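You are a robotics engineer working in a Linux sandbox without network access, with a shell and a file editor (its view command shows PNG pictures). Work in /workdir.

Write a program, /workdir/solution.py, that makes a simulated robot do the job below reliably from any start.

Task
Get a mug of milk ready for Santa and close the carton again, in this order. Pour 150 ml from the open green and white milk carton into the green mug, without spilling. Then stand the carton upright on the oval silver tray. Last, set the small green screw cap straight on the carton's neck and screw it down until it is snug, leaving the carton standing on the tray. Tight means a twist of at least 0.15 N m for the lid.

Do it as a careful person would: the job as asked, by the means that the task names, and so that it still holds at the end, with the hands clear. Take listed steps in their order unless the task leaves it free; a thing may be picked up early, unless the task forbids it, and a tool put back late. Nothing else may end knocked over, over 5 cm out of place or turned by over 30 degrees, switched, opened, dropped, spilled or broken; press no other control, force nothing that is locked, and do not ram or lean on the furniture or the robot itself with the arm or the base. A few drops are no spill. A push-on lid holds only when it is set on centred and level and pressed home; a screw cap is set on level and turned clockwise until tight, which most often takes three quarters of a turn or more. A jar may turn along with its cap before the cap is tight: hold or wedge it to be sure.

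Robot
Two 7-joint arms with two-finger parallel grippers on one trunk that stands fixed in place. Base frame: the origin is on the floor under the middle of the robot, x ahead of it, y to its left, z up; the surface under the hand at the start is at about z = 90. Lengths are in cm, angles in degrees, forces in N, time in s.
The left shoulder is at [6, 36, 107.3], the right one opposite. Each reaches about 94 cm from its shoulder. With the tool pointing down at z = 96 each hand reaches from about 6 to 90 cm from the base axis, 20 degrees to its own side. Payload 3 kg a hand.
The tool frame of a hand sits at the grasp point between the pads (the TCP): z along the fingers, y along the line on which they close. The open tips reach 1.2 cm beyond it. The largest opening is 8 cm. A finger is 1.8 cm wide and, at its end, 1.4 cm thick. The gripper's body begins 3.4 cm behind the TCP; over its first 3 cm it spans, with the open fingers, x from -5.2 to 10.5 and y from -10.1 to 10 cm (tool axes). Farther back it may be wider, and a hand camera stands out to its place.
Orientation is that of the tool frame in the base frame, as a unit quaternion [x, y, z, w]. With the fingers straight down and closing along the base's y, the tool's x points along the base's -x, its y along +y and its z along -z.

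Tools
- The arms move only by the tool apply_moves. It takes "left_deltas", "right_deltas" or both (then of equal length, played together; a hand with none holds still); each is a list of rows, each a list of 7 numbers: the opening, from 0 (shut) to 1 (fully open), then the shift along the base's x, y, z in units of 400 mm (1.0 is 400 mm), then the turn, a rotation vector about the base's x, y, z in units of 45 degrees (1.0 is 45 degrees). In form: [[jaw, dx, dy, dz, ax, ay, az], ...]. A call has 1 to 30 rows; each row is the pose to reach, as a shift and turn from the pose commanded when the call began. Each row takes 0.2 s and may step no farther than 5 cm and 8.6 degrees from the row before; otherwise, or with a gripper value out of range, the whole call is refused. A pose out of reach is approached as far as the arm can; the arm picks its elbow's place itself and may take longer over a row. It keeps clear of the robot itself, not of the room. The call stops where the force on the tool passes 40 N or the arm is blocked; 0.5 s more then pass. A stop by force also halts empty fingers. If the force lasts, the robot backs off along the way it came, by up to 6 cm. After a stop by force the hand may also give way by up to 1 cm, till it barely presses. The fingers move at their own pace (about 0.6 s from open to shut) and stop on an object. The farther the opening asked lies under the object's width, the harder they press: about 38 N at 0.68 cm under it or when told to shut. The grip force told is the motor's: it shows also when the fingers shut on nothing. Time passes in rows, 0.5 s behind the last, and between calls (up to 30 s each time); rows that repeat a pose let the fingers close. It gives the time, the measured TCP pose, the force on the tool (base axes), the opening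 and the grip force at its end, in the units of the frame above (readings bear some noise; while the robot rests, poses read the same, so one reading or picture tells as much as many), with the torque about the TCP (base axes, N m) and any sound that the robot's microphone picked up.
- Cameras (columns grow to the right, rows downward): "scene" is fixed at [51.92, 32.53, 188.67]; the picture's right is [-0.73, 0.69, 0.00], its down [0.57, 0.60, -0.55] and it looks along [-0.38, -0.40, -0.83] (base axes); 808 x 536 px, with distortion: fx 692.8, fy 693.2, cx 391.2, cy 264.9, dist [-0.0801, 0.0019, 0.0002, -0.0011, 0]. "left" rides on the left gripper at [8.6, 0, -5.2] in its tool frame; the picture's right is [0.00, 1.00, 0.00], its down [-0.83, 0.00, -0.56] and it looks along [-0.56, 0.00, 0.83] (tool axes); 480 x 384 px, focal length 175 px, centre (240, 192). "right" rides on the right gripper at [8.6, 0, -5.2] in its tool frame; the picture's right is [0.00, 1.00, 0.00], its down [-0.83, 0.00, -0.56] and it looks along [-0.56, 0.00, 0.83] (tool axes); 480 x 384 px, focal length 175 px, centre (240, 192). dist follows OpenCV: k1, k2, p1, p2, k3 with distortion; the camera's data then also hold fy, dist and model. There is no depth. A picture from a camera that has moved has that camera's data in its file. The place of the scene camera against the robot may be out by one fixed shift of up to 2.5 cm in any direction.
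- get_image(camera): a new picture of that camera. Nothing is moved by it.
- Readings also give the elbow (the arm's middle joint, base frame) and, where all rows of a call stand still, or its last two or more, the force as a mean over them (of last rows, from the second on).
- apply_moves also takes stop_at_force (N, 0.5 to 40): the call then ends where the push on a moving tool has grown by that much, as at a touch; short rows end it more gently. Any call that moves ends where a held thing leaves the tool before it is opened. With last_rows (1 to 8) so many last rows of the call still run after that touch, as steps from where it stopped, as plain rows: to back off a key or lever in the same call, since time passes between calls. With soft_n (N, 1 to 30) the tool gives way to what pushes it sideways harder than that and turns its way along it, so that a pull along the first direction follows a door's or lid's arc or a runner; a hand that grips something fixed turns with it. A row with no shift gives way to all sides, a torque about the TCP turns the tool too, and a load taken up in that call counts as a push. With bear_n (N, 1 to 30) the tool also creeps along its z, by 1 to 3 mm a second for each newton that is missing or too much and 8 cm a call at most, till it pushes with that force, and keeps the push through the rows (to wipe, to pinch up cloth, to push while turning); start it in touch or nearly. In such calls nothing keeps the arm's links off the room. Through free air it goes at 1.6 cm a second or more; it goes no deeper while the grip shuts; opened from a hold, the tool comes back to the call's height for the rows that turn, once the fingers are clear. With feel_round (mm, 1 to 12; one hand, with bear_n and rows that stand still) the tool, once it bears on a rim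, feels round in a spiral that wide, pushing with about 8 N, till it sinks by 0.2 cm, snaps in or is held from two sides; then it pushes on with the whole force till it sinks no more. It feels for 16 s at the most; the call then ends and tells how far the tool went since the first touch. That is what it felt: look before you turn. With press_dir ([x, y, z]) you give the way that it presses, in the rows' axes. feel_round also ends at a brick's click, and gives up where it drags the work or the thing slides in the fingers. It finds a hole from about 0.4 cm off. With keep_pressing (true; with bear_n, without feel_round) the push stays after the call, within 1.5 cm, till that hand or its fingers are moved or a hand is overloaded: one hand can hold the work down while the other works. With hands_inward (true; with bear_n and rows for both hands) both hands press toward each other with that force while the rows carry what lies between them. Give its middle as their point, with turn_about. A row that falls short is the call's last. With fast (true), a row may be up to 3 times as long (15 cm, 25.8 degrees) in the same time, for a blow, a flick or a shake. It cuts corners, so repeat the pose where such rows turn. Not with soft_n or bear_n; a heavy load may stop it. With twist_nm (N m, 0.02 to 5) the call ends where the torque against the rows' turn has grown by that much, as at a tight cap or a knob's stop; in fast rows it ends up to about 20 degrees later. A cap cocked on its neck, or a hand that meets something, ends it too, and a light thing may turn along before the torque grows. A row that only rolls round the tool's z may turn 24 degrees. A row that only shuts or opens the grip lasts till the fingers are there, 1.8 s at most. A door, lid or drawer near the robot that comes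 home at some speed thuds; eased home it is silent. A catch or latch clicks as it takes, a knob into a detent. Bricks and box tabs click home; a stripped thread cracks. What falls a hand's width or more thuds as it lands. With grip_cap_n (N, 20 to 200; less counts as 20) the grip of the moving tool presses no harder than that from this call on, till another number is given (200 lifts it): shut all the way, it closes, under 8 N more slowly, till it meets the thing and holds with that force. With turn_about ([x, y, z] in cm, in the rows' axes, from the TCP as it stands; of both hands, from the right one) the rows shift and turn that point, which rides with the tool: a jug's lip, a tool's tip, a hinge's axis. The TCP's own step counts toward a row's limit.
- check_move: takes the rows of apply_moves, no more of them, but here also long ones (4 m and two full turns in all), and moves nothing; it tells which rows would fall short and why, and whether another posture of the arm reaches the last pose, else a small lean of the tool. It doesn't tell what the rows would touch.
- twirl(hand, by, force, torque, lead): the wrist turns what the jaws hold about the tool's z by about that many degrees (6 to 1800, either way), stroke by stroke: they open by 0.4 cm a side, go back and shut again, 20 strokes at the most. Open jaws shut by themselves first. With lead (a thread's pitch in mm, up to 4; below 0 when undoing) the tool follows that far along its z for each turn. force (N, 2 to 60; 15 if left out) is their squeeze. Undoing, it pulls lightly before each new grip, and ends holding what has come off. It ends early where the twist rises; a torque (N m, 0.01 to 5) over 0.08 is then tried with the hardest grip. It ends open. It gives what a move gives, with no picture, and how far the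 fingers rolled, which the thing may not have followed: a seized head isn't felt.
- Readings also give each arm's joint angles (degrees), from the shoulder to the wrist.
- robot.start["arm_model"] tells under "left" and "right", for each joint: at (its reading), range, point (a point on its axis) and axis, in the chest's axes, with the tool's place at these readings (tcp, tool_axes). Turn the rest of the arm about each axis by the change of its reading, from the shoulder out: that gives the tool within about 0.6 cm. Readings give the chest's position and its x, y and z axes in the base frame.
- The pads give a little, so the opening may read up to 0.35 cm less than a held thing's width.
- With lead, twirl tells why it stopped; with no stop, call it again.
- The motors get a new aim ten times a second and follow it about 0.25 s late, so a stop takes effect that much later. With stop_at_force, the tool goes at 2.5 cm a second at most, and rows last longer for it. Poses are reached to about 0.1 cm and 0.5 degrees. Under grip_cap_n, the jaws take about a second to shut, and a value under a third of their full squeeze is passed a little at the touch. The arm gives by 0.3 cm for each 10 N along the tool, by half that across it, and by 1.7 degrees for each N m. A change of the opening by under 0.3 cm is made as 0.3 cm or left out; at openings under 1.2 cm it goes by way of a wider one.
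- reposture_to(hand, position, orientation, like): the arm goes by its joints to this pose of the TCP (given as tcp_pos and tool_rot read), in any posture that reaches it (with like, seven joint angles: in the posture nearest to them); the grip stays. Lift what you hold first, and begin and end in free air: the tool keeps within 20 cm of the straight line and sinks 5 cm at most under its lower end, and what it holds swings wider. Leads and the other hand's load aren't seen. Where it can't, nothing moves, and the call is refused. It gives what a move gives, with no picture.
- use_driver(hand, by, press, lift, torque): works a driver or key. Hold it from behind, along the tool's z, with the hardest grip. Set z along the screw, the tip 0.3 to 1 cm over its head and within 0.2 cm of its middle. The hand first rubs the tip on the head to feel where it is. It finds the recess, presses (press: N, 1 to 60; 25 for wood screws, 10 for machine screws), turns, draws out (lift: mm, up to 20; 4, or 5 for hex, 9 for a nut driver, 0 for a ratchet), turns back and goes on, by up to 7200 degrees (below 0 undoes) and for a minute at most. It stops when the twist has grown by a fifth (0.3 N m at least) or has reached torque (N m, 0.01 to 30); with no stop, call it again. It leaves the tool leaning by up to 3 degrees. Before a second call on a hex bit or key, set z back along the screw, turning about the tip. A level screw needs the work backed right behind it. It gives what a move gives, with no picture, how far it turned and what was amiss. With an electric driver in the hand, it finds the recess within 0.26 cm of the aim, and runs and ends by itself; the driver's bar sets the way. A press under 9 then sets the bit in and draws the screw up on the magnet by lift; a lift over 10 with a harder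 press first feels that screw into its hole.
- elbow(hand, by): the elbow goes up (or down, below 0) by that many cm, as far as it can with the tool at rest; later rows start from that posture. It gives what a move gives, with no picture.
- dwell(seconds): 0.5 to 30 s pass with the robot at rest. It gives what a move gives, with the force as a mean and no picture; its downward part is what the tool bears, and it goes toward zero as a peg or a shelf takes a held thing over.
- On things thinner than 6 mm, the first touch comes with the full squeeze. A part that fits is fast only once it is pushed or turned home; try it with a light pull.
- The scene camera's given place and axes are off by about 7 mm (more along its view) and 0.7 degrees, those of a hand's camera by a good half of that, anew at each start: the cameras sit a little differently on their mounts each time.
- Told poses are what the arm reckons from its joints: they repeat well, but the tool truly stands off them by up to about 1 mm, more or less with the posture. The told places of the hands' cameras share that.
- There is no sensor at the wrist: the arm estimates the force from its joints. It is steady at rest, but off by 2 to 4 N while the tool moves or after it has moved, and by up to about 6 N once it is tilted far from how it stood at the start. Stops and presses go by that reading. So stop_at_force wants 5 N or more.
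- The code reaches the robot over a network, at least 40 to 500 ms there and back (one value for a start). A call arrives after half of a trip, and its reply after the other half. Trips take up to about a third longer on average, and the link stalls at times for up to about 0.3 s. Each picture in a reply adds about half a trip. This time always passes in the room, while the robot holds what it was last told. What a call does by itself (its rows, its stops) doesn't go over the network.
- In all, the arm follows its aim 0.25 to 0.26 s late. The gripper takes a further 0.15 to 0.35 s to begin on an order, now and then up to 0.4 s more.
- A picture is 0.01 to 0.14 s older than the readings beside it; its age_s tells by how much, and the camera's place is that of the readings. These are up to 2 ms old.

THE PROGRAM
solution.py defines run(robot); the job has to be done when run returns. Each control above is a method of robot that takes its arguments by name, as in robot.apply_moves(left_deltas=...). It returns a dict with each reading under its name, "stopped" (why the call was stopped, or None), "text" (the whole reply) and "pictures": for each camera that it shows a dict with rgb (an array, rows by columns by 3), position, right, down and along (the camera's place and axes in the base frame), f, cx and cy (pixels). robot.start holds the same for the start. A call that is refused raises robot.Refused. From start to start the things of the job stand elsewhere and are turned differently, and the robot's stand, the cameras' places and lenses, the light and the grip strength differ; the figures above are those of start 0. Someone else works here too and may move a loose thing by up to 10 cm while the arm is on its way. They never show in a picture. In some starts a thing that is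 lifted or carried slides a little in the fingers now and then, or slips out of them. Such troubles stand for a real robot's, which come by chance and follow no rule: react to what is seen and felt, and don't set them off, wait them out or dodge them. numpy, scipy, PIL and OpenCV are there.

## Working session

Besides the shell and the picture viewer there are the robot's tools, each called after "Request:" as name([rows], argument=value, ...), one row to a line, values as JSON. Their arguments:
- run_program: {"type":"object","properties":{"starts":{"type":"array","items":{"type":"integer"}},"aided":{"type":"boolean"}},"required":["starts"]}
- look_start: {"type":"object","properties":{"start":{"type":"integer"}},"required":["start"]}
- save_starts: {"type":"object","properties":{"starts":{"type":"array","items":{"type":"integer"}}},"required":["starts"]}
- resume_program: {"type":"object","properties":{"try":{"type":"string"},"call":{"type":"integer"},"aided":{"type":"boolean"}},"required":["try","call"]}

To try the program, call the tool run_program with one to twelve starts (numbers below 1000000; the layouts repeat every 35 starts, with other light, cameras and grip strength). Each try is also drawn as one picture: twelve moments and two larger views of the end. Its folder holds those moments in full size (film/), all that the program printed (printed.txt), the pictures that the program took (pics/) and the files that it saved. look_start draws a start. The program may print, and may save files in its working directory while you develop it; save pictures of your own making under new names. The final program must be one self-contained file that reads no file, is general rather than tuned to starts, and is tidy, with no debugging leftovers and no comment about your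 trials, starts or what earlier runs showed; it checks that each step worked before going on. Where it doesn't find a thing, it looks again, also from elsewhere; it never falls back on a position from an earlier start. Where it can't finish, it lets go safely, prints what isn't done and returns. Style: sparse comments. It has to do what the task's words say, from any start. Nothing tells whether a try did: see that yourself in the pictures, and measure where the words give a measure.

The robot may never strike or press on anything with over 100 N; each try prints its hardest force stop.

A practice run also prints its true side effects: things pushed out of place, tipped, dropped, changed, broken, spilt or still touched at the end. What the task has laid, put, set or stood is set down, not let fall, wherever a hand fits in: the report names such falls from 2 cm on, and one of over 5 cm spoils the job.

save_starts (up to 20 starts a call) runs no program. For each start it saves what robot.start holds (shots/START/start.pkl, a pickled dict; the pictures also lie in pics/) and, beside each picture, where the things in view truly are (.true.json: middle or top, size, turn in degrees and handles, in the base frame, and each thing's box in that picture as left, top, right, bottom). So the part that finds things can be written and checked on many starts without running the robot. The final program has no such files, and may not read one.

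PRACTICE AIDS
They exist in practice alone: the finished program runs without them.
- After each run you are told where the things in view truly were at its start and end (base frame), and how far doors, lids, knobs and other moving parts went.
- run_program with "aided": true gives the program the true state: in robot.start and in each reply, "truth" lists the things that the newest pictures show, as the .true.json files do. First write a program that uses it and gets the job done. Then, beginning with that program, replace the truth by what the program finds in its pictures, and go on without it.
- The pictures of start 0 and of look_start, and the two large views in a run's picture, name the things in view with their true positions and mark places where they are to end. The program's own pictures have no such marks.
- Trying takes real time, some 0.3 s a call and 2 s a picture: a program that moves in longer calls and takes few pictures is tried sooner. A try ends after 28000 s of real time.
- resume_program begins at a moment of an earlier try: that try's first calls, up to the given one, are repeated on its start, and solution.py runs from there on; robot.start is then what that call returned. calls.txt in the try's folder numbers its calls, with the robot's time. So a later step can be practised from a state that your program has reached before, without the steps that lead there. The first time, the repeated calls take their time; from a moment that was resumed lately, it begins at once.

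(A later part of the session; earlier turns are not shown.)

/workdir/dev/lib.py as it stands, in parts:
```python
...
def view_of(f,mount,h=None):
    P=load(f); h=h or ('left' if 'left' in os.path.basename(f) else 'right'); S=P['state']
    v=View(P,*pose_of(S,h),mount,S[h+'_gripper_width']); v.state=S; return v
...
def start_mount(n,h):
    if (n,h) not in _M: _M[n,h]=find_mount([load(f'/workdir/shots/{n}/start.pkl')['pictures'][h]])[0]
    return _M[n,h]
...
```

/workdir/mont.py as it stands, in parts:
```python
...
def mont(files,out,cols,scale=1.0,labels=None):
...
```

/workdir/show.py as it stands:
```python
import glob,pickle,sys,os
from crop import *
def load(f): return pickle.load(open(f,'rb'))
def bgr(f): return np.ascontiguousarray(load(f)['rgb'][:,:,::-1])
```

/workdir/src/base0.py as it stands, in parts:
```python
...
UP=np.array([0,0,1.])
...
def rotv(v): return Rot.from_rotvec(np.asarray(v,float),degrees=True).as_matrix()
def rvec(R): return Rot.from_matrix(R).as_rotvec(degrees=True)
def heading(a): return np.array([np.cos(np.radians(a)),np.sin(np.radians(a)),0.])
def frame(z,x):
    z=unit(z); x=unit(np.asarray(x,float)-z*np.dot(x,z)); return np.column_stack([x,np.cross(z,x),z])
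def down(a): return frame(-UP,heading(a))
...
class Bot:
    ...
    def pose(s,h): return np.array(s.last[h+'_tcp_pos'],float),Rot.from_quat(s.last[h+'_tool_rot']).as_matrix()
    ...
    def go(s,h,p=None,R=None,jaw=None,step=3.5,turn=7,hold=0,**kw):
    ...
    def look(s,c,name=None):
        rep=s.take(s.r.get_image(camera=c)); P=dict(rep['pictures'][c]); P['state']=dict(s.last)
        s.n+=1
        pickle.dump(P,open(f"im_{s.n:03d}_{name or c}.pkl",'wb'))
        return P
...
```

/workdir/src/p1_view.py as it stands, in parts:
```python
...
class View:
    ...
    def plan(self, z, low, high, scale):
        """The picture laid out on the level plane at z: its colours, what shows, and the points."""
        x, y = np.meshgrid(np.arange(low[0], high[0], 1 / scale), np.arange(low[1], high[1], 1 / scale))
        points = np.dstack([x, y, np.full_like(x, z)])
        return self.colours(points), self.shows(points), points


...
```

View /workdir/v/a.png

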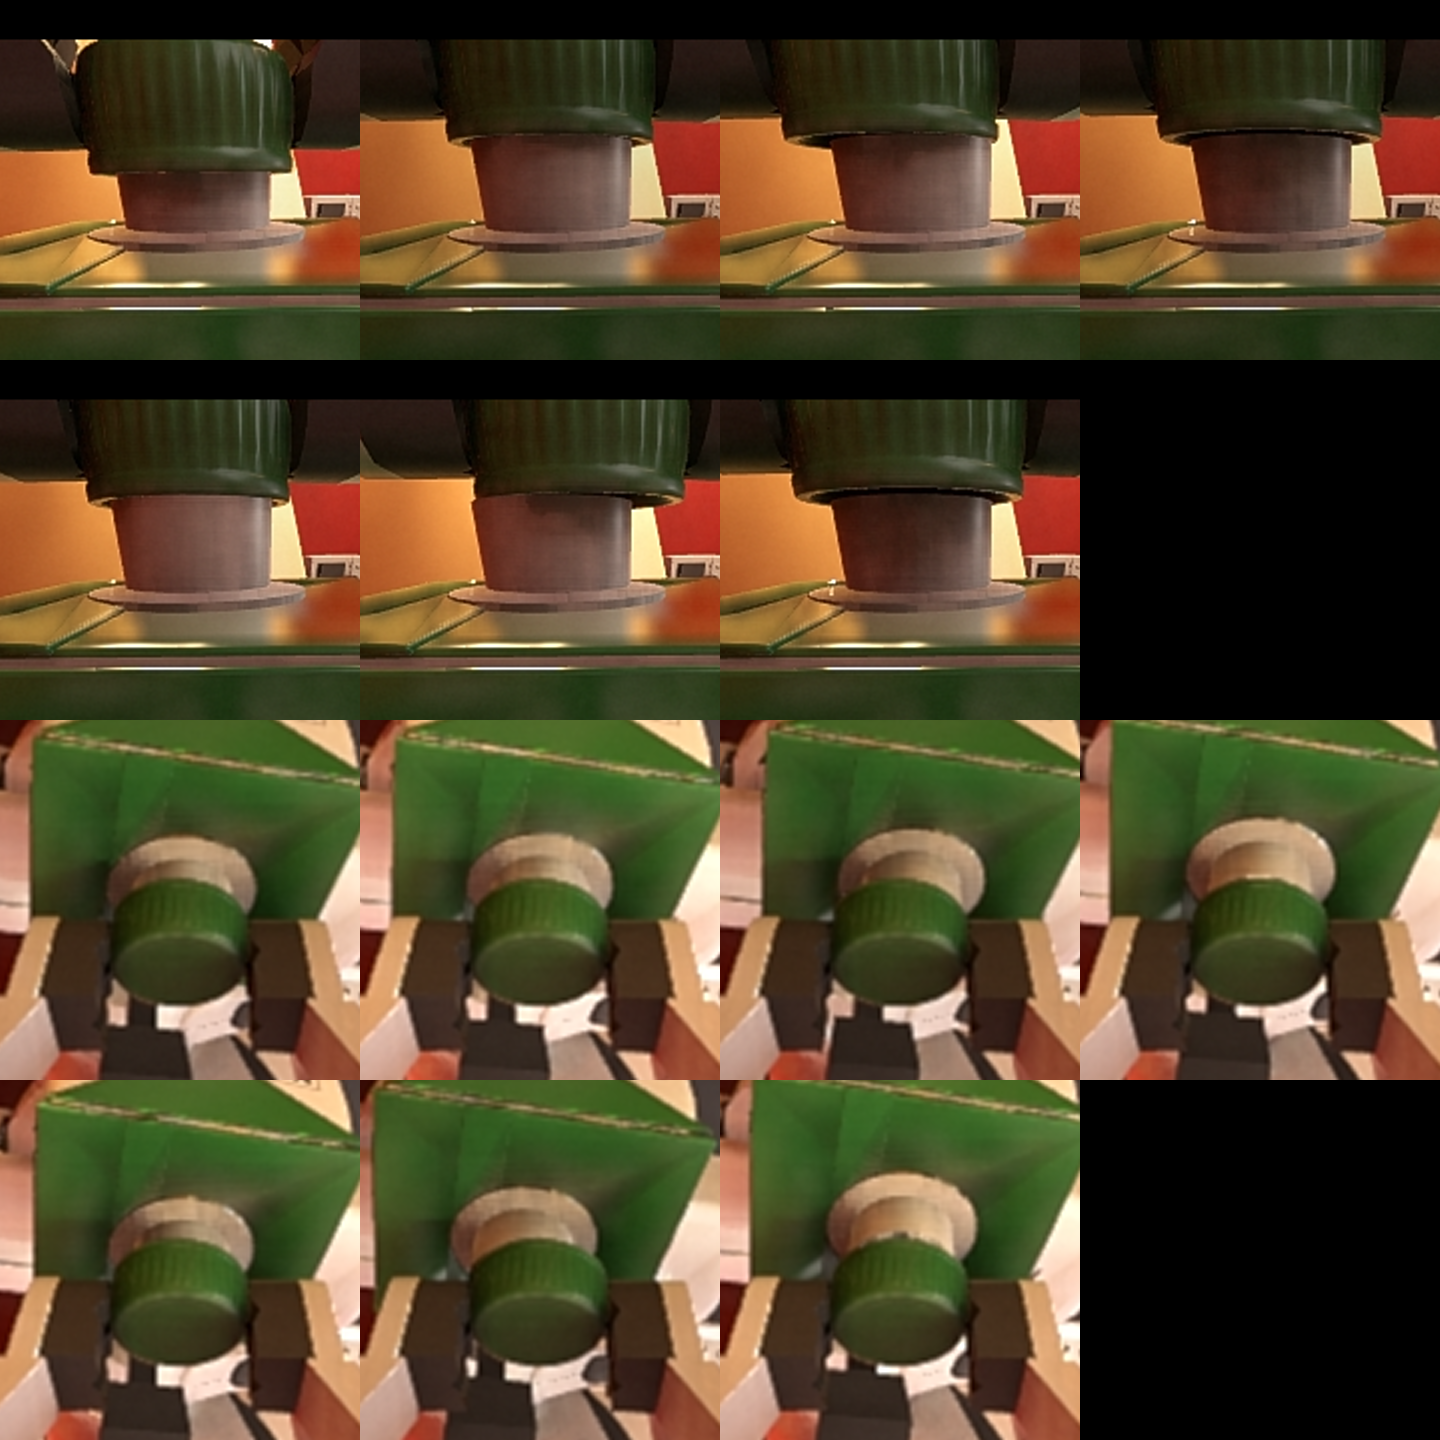

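```bash
cd /workdir; cat > src/e8.py <<'E'
def extra(r): print('   >>',r['stopped'],{k:v for k,v in r.items() if not k.startswith(('left_','right_','chest','time','head','text','truth','pictures','stopped'))},[l for l in r['text'].split('\n') if not l.startswith(('left_','right_','chest','time','head'))],r['left_contact_force'])
def th(b,n):
    return [t for t in b.rep.get('truth',[]) if t['name']==n]
def run(robot):
    np.set_printoptions(precision=2,suppress=True,linewidth=200)
    b=Bot(robot); b.jaw={'left':0,'right':0}
    g=b.pose('right')[0]*[1,1,0]; top=115.2
    for off in ((0.1,-.25),(-.3,0),(0,.35)):
        o=np.array([*off,0])
        b.go('right',g+o+(top+2.0)*UP,step=.5)
        b.go('right',g+o+(top+.3)*UP,step=.1,stop_at_force=6)
        extra(b.go('right',hold=3,bear_n=8,feel_round=5))
        b.look('left'); print('OFF',off,b.pose('right')[0]-g-top*UP,th(b,'lid'),th(b,'milk carton'))
        extra(b.go('right',b.pose('right')[0]+1*UP,step=.2))
        b.look('left'); print(th(b,'lid'))
E
cat src/base0.py src/e8.py > solution.py
```

```text
(no output)
```

Request:
resume_program(try="runs/009_start13", call=40, aided=true)

```text
start 13: the program ran to its end; ended at 119 s after 18 calls; force stops 1, the hardest at 40 N; side effects: milk is still touched; milk/cap is still touched; picture: runs/012_start13/film.png
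truly, at the start (base frame, cm): milk carton middle [28.0, -7.3, 101.6], turned -128.0 degrees; mug middle [32.5, 11.2, 94.7], turned 136.0 degrees; silver tray middle [27.4, -38.8, 91.7], turned -80.0 degrees; fir garland middle [58.2, -45.2, 103.3], turned -90.0 degrees; berry sprig middle [40.9, -13.5, 92.7], turned -80.0 degrees; table lamp middle [29.9, -59.8, 107.5], turned -90.0 degrees
truly, at the end (base frame, cm): milk carton middle [26.7, -35.0, 103.6], turned -100.0 degrees; mug middle [32.5, 11.2, 94.7], turned 136.0 degrees; silver tray middle [27.4, -38.8, 91.7], turned -80.0 degrees; lid middle [25.8, -35.0, 116.0], turned -89.0 degrees; table lamp middle [29.9, -59.8, 107.5], turned -90.0 degrees; berry sprig middle [40.9, -13.5, 92.7], turned -80.0 degrees; fir garland middle [58.2, -45.2, 103.3], turned -90.0 degrees; wide sideboard drawer middle [41.7, -61.0, 75.9], slid to 0.0 (shut 0.0, open 34.0)
truly, parts that move: wide sideboard drawer slides from 0 (shut) to 340 (open) mm: 0 at the start, 0 to 0 on the way, 0 at the end
.9, 115.3]}]
go right t=95.1 err [-0.05  0.01 -0.33] [ 0.2  0.5 -0. ] q [-10.  -67.3   7.2 153.4   6.8  94.6 -97.1] F [0.1, -0.2, -2.8] T [0.07, 0.07, -0.04] w 2.63 17.6 stop None pics [] 3.6s
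   >> None {"right joints allow a turn about the tool's z of": [100.0, -190.0], 'stops so far': '1, the hardest at 40 N'} ["right joints allow a turn about the tool's z of: [100.0, -190.0]", 'stops so far: 1, the hardest at 40 N'] [-0.8, -0.4, -0.8]
[{'name': 'lid', 'centre': [26.6, -35.0, 116.0], 'size': [2.7, 2.7, 1.1], 'yaw': -91.0, 'tilt': 1, 'foot_top_z': [115.4, 116.6]}]
go right t=96.8 err [ 0.03  0.01 -0.03] [0. 0. 0.] q [ -9.8 -67.    7.7 152.8   7.2  94.8 -96.5] F [0.4, -0.9, -1.8] T [0.19, 0.06, -0.08] w 2.63 18.3 stop None pics [] 2.5s
go right t=98.9 err [-0.01  0.03  1.21] [0. 0. 0.] q [ -9.6 -67.3   7.7 153.6   7.3  94.3 -96.5] F [0.2, 0.1, 0.8] T [0.06, 0.09, -0.04] w 2.63 17.8 stop stopped in row 7 (right hand): the force on the tool changed by as much as was asked; the commanded pose now lies on the row's line, as far along as the tool got pics [] 3.7s
go right t=116.3 err [-0.66 -0.4  -0.44] [ 0.1 -1.2  0.8] q [ -7.5 -69.8   5.9 155.5   5.8  93.8 -96.2] F [9.1, -3.5, 6.1] T [0.07, -0.33, 0.11] w 2.63 18.3 stop None pics [] 43.9s
   >> None {"right joints allow a turn about the tool's z of": [110.0, -190.0], 'the right tool went since the first touch': [-0.7, -0.4, -0.41], 'stops so far': '1, the hardest at 40 N'} ["right joints allow a turn about the tool's z of: [110.0, -190.0]", 'the right tool went since the first touch: [-0.7, -0.4, -0.41]', 'stops so far: 1, the hardest at 40 N'] [-7.2, 1.6, -0.3]
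OFF (0, 0.35) [-0.67 -0.02  1.07] [{'name': 'lid', 'centre': [26.0, -35.0, 115.4], 'size': [2.7, 2.7, 1.1], 'yaw': -89.0, 'tilt': 1, 'foot_top_z': [114.8, 116.0]}] [{'name': 'milk carton', 'centre': [26.4, -35.0, 103.7], 'size': [6.9, 6.9, 23.3], 'yaw': -100.0, 'tilt': 2, 'foot_top_z': [91.9, 115.4]}]
go right t=118.5 err [-0.29  0.02 -0.33] [0.2 1.1 0. ] q [ -7.4 -69.    5.6 154.    5.6  95.6 -96.1] F [-1.0, -0.9, -2.3] T [0.16, 0.03, -0.02] w 2.63 18.0 stop None pics [] 5.7s
   >> None {"right joints allow a turn about the tool's z of": [100.0, -190.0], 'stops so far': '1, the hardest at 40 N'} ["right joints allow a turn about the tool's z of: [100.0, -190.0]", 'stops so far: 1, the hardest at 40 N'] [-0.4, -0.2, -1.4]
[{'name': 'lid', 'centre': [25.8, -35.0, 116.0], 'size': [2.7, 2.7, 1.1], 'yaw': -89.0, 'tilt': 1, 'foot_top_z': [115.5, 116.6]}]
```

```bash
cd /workdir; cut -c1-420 runs/012_start13/printed.txt
```

```text
go right t=61.7 err [0.01 0.   0.01] [ 0.2  0.  -0. ] q [-13.3 -67.4   8.7 152.9   8.1  94.7 -99.6] F [-0.9, 0.9, 0.3] T [-0.1, 0.09, 0.09] w 2.63 18.1 stop None pics [] 1.8s
go right t=64.5 err [ 0.03 -0.01  1.18] [-0.2 -0.   0. ] q [-13.  -67.7   8.7 153.8   8.2  94.1 -99.4] F [-0.4, 0.2, 0.3] T [0.01, 0.12, 0.03] w 2.63 18.3 stop stopped in row 10 (right hand): the force on the tool changed by as much as was asked; the commanded pose now lies on the row's line, as far along as the tool got pics [] 4.8s
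go right t=69.7 err [-0.03  0.32 -0.34] [-0.   0.  -0.2] q [-12.3 -68.    8.9 154.3   8.3  93.7 -98.7] F [-1.9, -1.6, -1.2] T [0.13, -0.06, 0.13] w 2.63 17.9 stop stopped in row 4 (left hand): the force on the tool passed its limit at 40 N (the readings are from after the stop); the commanded pose is now the measured one pics [] 11.0s
   >> stopped in row 4 (left hand): the force on the tool passed its limit at 40 N (the readings are from after the stop); the commanded pose is now the measured one {"right joints allow a turn about the tool's z of": [90.0, -190.0], 'the right tool went since the first touch': [-0.03, 0.3, -0.33], 'stops so far': '1, the hardest at 40 N'} ["right joints allow a turn about the tool's z of: [90.0, -190.0]", 'the right
OFF (0.1, -0.25) [0.1  0.06 1.14] [{'name': 'lid', 'centre': [26.8, -34.9, 115.6], 'size': [2.7, 2.7, 1.1], 'yaw': -90.0, 'tilt': 0, 'foot_top_z': [115.0, 116.1]}] [{'name': 'milk carton', 'centre': [26.8, -34.9, 103.6], 'size': [6.9, 6.9, 23.3], 'yaw': -100.0, 'tilt': 0, 'foot_top_z': [91.9, 115.3]}]
go right t=71.8 err [-0.01 -0.03  0.04] [ 0.  -0.   0.2] q [-12.3 -67.3   8.5 152.6   8.   94.9 -98.6] F [0.1, -0.9, -2.1] T [0.18, 0.18, -0.07] w 2.63 17.9 stop None pics [] 3.3s
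   >> None {"right joints allow a turn about the tool's z of": [90.0, -190.0], 'stops so far': '1, the hardest at 40 N'} ["right joints allow a turn about the tool's z of: [90.0, -190.0]", 'stops so far: 1, the hardest at 40 N'] [-0.5, -1.7, 1.5]
[{'name': 'lid', 'centre': [26.8, -34.9, 116.5], 'size': [2.7, 2.7, 1.1], 'yaw': -90.0, 'tilt': 0, 'foot_top_z': [115.9, 117.0]}]
go right t=73.1 err [0.01 0.04 0.08] [ 0.2  0.  -0. ] q [-12.1 -68.2   8.4 153.1   7.9  95.3 -98.6] F [1.1, -0.8, -1.3] T [0.14, 0.24, 0.01] w 2.63 18.2 stop None pics [] 1.8s
go right t=75.5 err [0.03 0.02 1.17] [-0.2 -0.   0. ] q [-11.9 -68.5   8.4 154.    7.9  94.6 -98.5] F [-0.8, -1.2, 0.3] T [0.15, -0.07, 0.08] w 2.63 18.6 stop stopped in row 9 (right hand): the force on the tool changed by as much as was asked; the commanded pose now lies on the row's line, as far along as the tool got pics [] 4.8s
go right t=93.0 err [ 0.23 -0.09 -0.43] [-0.1 -0.1  0. ] q [-10.  -68.    7.5 154.7   6.9  93.4 -97.1] F [2.9, 0.1, 5.2] T [-0.04, -0.16, 0.1] w 2.63 18.5 stop None pics [] 37.5s
   >> None {"right joints allow a turn about the tool's z of": [100.0, -190.0], 'the right tool went since the first touch': [0.26, -0.09, -0.44], 'stops so far': '1, the hardest at 40 N'} ["right joints allow a turn about the tool's z of: [100.0, -190.0]", 'the right tool went since the first touch: [0.26, -0.09, -0.44]', 'stops so far: 1, the hardest at 40 N'] [-3.3, -3.6, 0.2]
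OFF (-0.3, 0) [-0.04 -0.07  1.04] [{'name': 'lid', 'centre': [26.7, -35.0, 115.4], 'size': [2.7, 2.7, 1.1], 'yaw': -91.0, 'tilt': 0, 'foot_top_z': [114.8, 115.9]}] [{'name': 'milk carton', 'centre': [26.7, -35.0, 103.6], 'size': [6.9, 6.9, 23.3], 'yaw': -100.0, 'tilt': 0, 'foot_top_z': [91.9, 115.3]}]
go right t=95.1 err [-0.05  0.01 -0.33] [ 0.2  0.5 -0. ] q [-10.  -67.3   7.2 153.4   6.8  94.6 -97.1] F [0.1, -0.2, -2.8] T [0.07, 0.07, -0.04] w 2.63 17.6 stop None pics [] 3.6s
   >> None {"right joints allow a turn about the tool's z of": [100.0, -190.0], 'stops so far': '1, the hardest at 40 N'} ["right joints allow a turn about the tool's z of: [100.0, -190.0]", 'stops so far: 1, the hardest at 40 N'] [-0.8, -0.4, -0.8]
[{'name': 'lid', 'centre': [26.6, -35.0, 116.0], 'size': [2.7, 2.7, 1.1], 'yaw': -91.0, 'tilt': 1, 'foot_top_z': [115.4, 116.6]}]
go right t=96.8 err [ 0.03  0.01 -0.03] [0. 0. 0.] q [ -9.8 -67.    7.7 152.8   7.2  94.8 -96.5] F [0.4, -0.9, -1.8] T [0.19, 0.06, -0.08] w 2.63 18.3 stop None pics [] 2.5s
go right t=98.9 err [-0.01  0.03  1.21] [0. 0. 0.] q [ -9.6 -67.3   7.7 153.6   7.3  94.3 -96.5] F [0.2, 0.1, 0.8] T [0.06, 0.09, -0.04] w 2.63 17.8 stop stopped in row 7 (right hand): the force on the tool changed by as much as was asked; the commanded pose now lies on the row's line, as far along as the tool got pics [] 3.7s
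go right t=116.3 err [-0.66 -0.4  -0.44] [ 0.1 -1.2  0.8] q [ -7.5 -69.8   5.9 155.5   5.8  93.8 -96.2] F [9.1, -3.5, 6.1] T [0.07, -0.33, 0.11] w 2.63 18.3 stop None pics [] 43.9s
   >> None {"right joints allow a turn about the tool's z of": [110.0, -190.0], 'the right tool went since the first touch': [-0.7, -0.4, -0.41], 'stops so far': '1, the hardest at 40 N'} ["right joints allow a turn about the tool's z of: [110.0, -190.0]", 'the right tool went since the first touch: [-0.7, -0.4, -0.41]', 'stops so far: 1, the hardest at 40 N'] [-7.2, 1.6, -0.3]
OFF (0, 0.35) [-0.67 -0.02  1.07] [{'name': 'lid', 'centre': [26.0, -35.0, 115.4], 'size': [2.7, 2.7, 1.1], 'yaw': -89.0, 'tilt': 1, 'foot_top_z': [114.8, 116.0]}] [{'name': 'milk carton', 'centre': [26.4, -35.0, 103.7], 'size': [6.9, 6.9, 23.3], 'yaw': -100.0, 'tilt': 2, 'foot_top_z': [91.9, 115.4]}]
go right t=118.5 err [-0.29  0.02 -0.33] [0.2 1.1 0. ] q [ -7.4 -69.    5.6 154.    5.6  95.6 -96.1] F [-1.0, -0.9, -2.3] T [0.16, 0.03, -0.02] w 2.63 18.0 stop None pics [] 5.7s
   >> None {"right joints allow a turn about the tool's z of": [100.0, -190.0], 'stops so far': '1, the hardest at 40 N'} ["right joints allow a turn about the tool's z of: [100.0, -190.0]", 'stops so far: 1, the hardest at 40 N'] [-0.4, -0.2, -1.4]
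[{'name': 'lid', 'centre': [25.8, -35.0, 116.0], 'size': [2.7, 2.7, 1.1], 'yaw': -89.0, 'tilt': 1, 'foot_top_z': [115.5, 116.6]}]
```

```bash
cd /workdir; cat > src/e9.py <<'E'
def chk(b,h,poses):
    p0,R0=b.pose(h); rows=[[1.,*((p-p0)/40),*(rvec(R@R0.T)/45)] for p,R in poses]
    r=b.r.check_move(**{h+'_deltas':[[float(x) for x in r] for r in rows]})
    print('   CHK',{k:v for k,v in r.items() if k not in('truth','pictures','text')},repr(r['text']))
def run(robot):
    np.set_printoptions(precision=2,suppress=True,linewidth=200)
    b=Bot(robot)
    b.go('left',[45,10,135],down(180))
    for c,h in (((26.8,-5.6),-74),((26.8,-5.6),-164),((24,-1),-65),((24,-1),-155),((35.6,10.3),-72),((35.6,10.3),-162),((28,10),-70),((28,10),-160)):
        c=np.array([*c,0]); d=heading(h); print(c,h)
        chk(b,'left',[(c-10*d+127*UP,down(h)),(c-10*d+120*UP,frame(d,UP)),(c-7*d+105.5*UP,frame(d,UP)),(c+105.5*UP,frame(d,UP)),(c+118*UP,frame(d,UP))])
    b.go('left',[45,25,135],down(180))
    b.go('right',[32,-18,135],down(230))
    for k in ((26,-23),(23,-23),(22,-28)):
        k=np.array([*k,0])
        for lean in (0,15):
            R=rotv([-lean,0,0])@down(270); print(k,lean,R[:,2])
            chk(b,'right',[(k+120*UP,R),(k+96*UP,R),(k+91.5*UP,R)])
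E
cat src/base0.py src/e9.py > solution.py
```

```text
(no output)
```

Request:
run_program(starts=[18])

```text
start 18: the program ran to its end; ended at 11 s after 17 calls; force stops 0; side effects: none; picture: runs/013_start18/film.png
truly, at the start (base frame, cm): milk carton middle [27.5, -11.3, 101.6], turned 85.0 degrees; mug middle [27.0, 14.1, 94.7], turned 7.0 degrees; silver tray middle [27.4, -43.8, 91.7], turned -80.0 degrees; table lamp middle [29.9, -64.8, 107.5], turned -90.0 degrees; lid middle [26.0, -23.0, 90.5], turned -90.0 degrees; berry sprig middle [40.9, -18.5, 92.7], turned -80.0 degrees; fir garland middle [58.2, -50.2, 103.3], turned -90.0 degrees
truly, at the end (base frame, cm): milk carton middle [27.5, -11.3, 101.6], turned 85.0 degrees; mug middle [27.0, 14.1, 94.7], turned 7.0 degrees; silver tray middle [27.4, -43.8, 91.7], turned -80.0 degrees; berry sprig middle [40.9, -18.5, 92.7], turned -80.0 degrees; lid middle [26.0, -23.0, 90.5], turned -90.0 degrees
] 2.3s
[ 26 -23   0] 0 [ 0.  0. -1.]
   CHK {'stopped': None, 'right hand would fall short': 'row 3 (row 3: joint 2, 4 at its end (1 is at the shoulder); short by 3.4 cm and 0.0 degrees; no clear posture reaches the last pose from here; it does with the tool turned by [0.0, -15.0, 0.0] degrees about the base axes)'} 'right hand would fall short: row 3 (row 3: joint 2, 4 at its end (1 is at the shoulder); short by 3.4 cm and 0.0 degrees; no clear posture reaches the last pose from here; it does with the tool turned by [0.0, -15.0, 0.0] degrees about the base axes)'
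[ 26 -23   0] 15 [ 0.   -0.26 -0.97]
   CHK {'stopped': None, 'every row is in reach': ''} 'every row is in reach'
[ 23 -23   0] 0 [ 0.  0. -1.]
   CHK {'stopped': None, 'right hand would fall short': 'row 2, 3 (row 2: joint 2, 4 at its end (1 is at the shoulder); short by 3.4 cm and 0.0 degrees; no clear posture reaches the last pose from here; it does with the tool turned by [0.0, -15.0, 0.0] degrees about the base axes)'} 'right hand would fall short: row 2, 3 (row 2: joint 2, 4 at its end (1 is at the shoulder); short by 3.4 cm and 0.0 degrees; no clear posture reaches the last pose from here; it does with the tool turned by [0.0, -15.0, 0.0] degrees about the base axes)'
[ 23 -23   0] 15 [ 0.   -0.26 -0.97]
   CHK {'stopped': None, 'every row is in reach': ''} 'every row is in reach'
[ 22 -28   0] 0 [ 0.  0. -1.]
   CHK {'stopped': None, 'right hand would fall short': 'row 2, 3 (row 2: joint 2, 4 at its end (1 is at the shoulder); short by 7.3 cm and 0.0 degrees; no clear posture reaches the last pose from here; it does with the tool turned by [0.0, -15.0, 0.0] degrees about the base axes)'} 'right hand would fall short: row 2, 3 (row 2: joint 2, 4 at its end (1 is at the shoulder); short by 7.3 cm and 0.0 degrees; no clear posture reaches the last pose from here; it does with the tool turned by [0.0, -15.0, 0.0] degrees about the base axes)'
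[ 22 -28   0] 15 [ 0.   -0.26 -0.97]
   CHK {'stopped': None, 'right hand would fall short': "row 2, 3 (row 2: the arm would meet the robot's body; short by 4.3 cm and 0.0 degrees; no clear posture reaches the last pose from here; it does with the tool turned by [0.0, -14.0, 4.0] degrees about the base axes)"} "right hand would fall short: row 2, 3 (row 2: the arm would meet the robot's body; short by 4.3 cm and 0.0 degrees; no clear posture reaches the last pose from here; it does with the tool turned by [0.0, -14.0, 4.0] degrees about the base axes)"
```

```bash
cd /workdir; cut -c1-900 runs/013_start18/printed.txt
```

```text
go left t=1.5 err [-0.02  0.09  0.02] [-0.1  0.  -0.1] q [ 34.1 -11.   -0.4  89.4   0.  101.6  33.6] F [0.9, 0.7, 1.3] T [-0.06, -0.11, -0.14] w 8.0 0.0 stop None pics [] 1.3s
[26.8 -5.6  0. ] -74
   CHK {'stopped': None, 'every row is in reach': ''} 'every row is in reach'
[26.8 -5.6  0. ] -164
   CHK {'stopped': None, 'every row is in reach': ''} 'every row is in reach'
[24 -1  0] -65
   CHK {'stopped': None, 'left hand would fall short': 'row 2, 3, 4, 5 (row 2: joint 2, 7 at its end (1 is at the shoulder); short by 3.0 cm and 45.0 degrees; another posture of the arm reaches the last pose)'} 'left hand would fall short: row 2, 3, 4, 5 (row 2: joint 2, 7 at its end (1 is at the shoulder); short by 3.0 cm and 45.0 degrees; another posture of the arm reaches the last pose)'
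[24 -1  0] -155
   CHK {'stopped': None, 'every row is in reach': ''} 'every row is in reach'
[35.6 10.3  0. ] -72
   CHK {'stopped': None, 'left hand would fall short': 'row 2, 3, 4, 5 (row 2: joint 4 at its end (1 is at the shoulder); short by 0.5 cm and 6.0 degrees; another posture of the arm reaches the last pose)'} 'left hand would fall short: row 2, 3, 4, 5 (row 2: joint 4 at its end (1 is at the shoulder); short by 0.5 cm and 6.0 degrees; another posture of the arm reaches the last pose)'
[35.6 10.3  0. ] -162
   CHK {'stopped': None, 'every row is in reach': ''} 'every row is in reach'
[28 10  0] -70
   CHK {'stopped': None, 'left hand would fall short': 'row 2, 3, 4, 5 (row 2: joint 2, 4 at its end (1 is at the shoulder); short by 1.7 cm and 23.0 degrees; another posture of the arm reaches the last pose)'} 'left hand would fall short: row 2, 3, 4, 5 (row 2: joint 2, 4 at its end (1 is at the shoulder); short by 1.7 cm and 23.0 degrees; another posture of the arm reaches the last pose)'
[28 10  0] -160
   CHK {'stopped': None, 'every row is in reach': ''} 'every row is in reach'
go left t=6.0 err [-0.01 -0.12 -0.02] [-0.1 -0.1 -0.1] q [ 27.9 -22.4  -8.7 100.1  -3.3 101.9  19.2] F [0.2, -0.8, 0.5] T [0.13, -0.01, -0.15] w 8.0 0.0 stop None pics [] 1.3s
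go right t=8.4 err [-0.02  0.02 -0.01] [-0.2  0.1  0.1] q [ 20.6 -36.8   8.1 110.9   4.9 105.7 -21.6] F [-0.3, 0.8, -1.1] T [-0.13, 0.0, 0.07] w 8.0 0.0 stop None pics [] 2.3s
[ 26 -23   0] 0 [ 0.  0. -1.]
   CHK {'stopped': None, 'right hand would fall short': 'row 3 (row 3: joint 2, 4 at its end (1 is at the shoulder); short by 3.4 cm and 0.0 degrees; no clear posture reaches the last pose from here; it does with the tool turned by [0.0, -15.0, 0.0] degrees about the base axes)'} 'right hand would fall short: row 3 (row 3: joint 2, 4 at its end (1 is at the shoulder); short by 3.4 cm and 0.0 degrees; no clear posture reaches the last pose from here; it does with the tool turned by [0.0, -15.0, 0.0] degrees about the base axes)'
[ 26 -23   0] 15 [ 0.   -0.26 -0.97]
   CHK {'stopped': None, 'every row is in reach': ''} 'every row is in reach'
[ 23 -23   0] 0 [ 0.  0. -1.]
   CHK {'stopped': None, 'right hand would fall short': 'row 2, 3 (row 2: joint 2, 4 at its end (1 is at the shoulder); short by 3.4 cm and 0.0 degrees; no clear posture reaches the last pose from here; it does with the tool turned by [0.0, -15.0, 0.0] degrees about the base axes)'} 'right hand would fall short: row 2, 3 (row 2: joint 2, 4 at its end (1 is at the shoulder); short by 3.4 cm and 0.0 degrees; no clear posture reaches the last pose from here; it does with the tool turned by [0.0, -15.0, 0.0] degrees about the base axes)'
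[ 23 -23   0] 15 [ 0.   -0.26 -0.97]
   CHK {'stopped': None, 'every row is in reach': ''} 'every row is in reach'
[ 22 -28   0] 0 [ 0.  0. -1.]
   CHK {'stopped': None, 'right hand would fall short': 'row 2, 3 (row 2: joint 2, 4 at its end (1 is at the shoulder); short by 7.3 cm and 0.0 degrees; no clear posture reaches the last pose from here; it does with the tool turned by [0.0, -15.0, 0.0] degrees about the base axes)'} 'right hand would fall short: row 2, 3 (row 2: joint 2, 4 at its end (1 is at the shoulder); short by 7.3 cm and 0.0 degrees; no clear posture reaches the last pose from here; it does with the tool turned by [0.0, -15.0, 0.0] degrees about the base axes)'
[ 22 -28   0] 15 [ 0.   -0.26 -0.97]
   CHK {'stopped': None, 'right hand would fall short': "row 2, 3 (row 2: the arm would meet the robot's body; short by 4.3 cm and 0.0 degrees; no clear posture reaches the last pose from here; it does with the tool turned by [0.0, -14.0, 4.0] degrees about the base axes)"} "right hand would fall short: row 2, 3 (row 2: the arm would meet the robot's body; short by 4.3 cm and 0.0 degrees; no clear posture reaches the last pose from here; it does with the tool turned by [0.0, -14.0, 4.0] degrees about the base axes)"
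```

View /workdir/runs/010_start13/film.png

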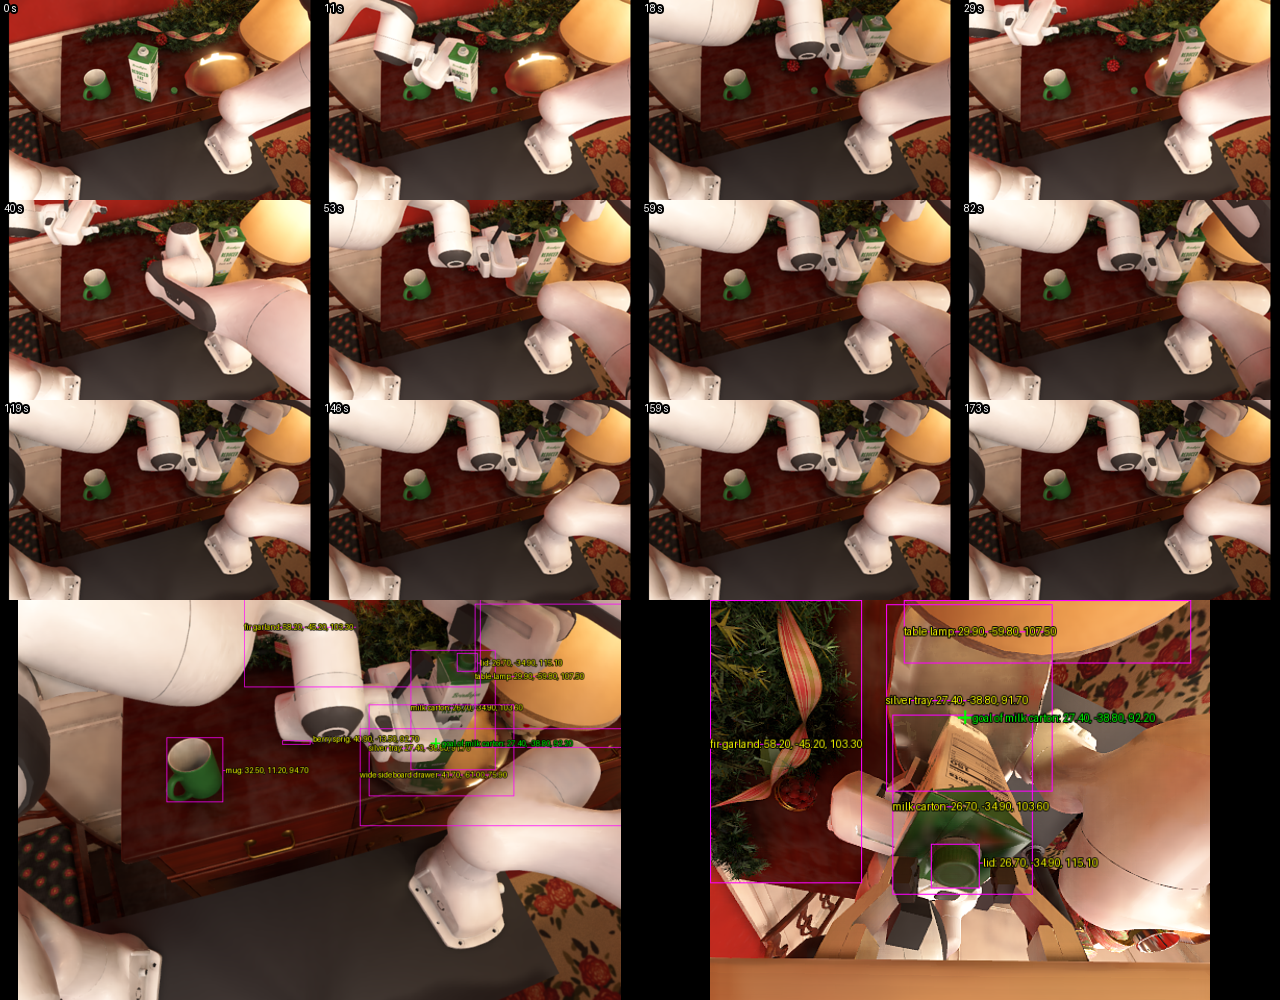

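```bash
cd /workdir; cat > dev/t.py <<'E'
from lib import *
fs=sorted(glob.glob('runs/004_start10/im_*.pkl')); o=[]
for i in (1,2,10,11):
    h='left' if 'left' in fs[i][-10:] else 'right'
    v=view_of(fs[i],start_mount(10,h)); rgb,sh,P=v.plan(93.2,(12,-54),(46,-12),14)
    im=np.clip(rgb[:,:,::-1]*(.5+.5*sh[...,None]),0,255).astype(np.uint8)
    t=np.radians(np.arange(0,360,5)); E=np.array([27.4,-33.8,0])+np.outer(16.25*np.cos(t),heading(-80))+np.outer(10.6*np.sin(t),heading(10))
    for p in E: cv2.circle(im,(int((p[0]-12)*14),int((p[1]+54)*14)),1,(255,255,0),-1)
    o.append(im)
mont(o,'v/a.png',4)
E
python dev/t.py
```

```text
(no output)
```

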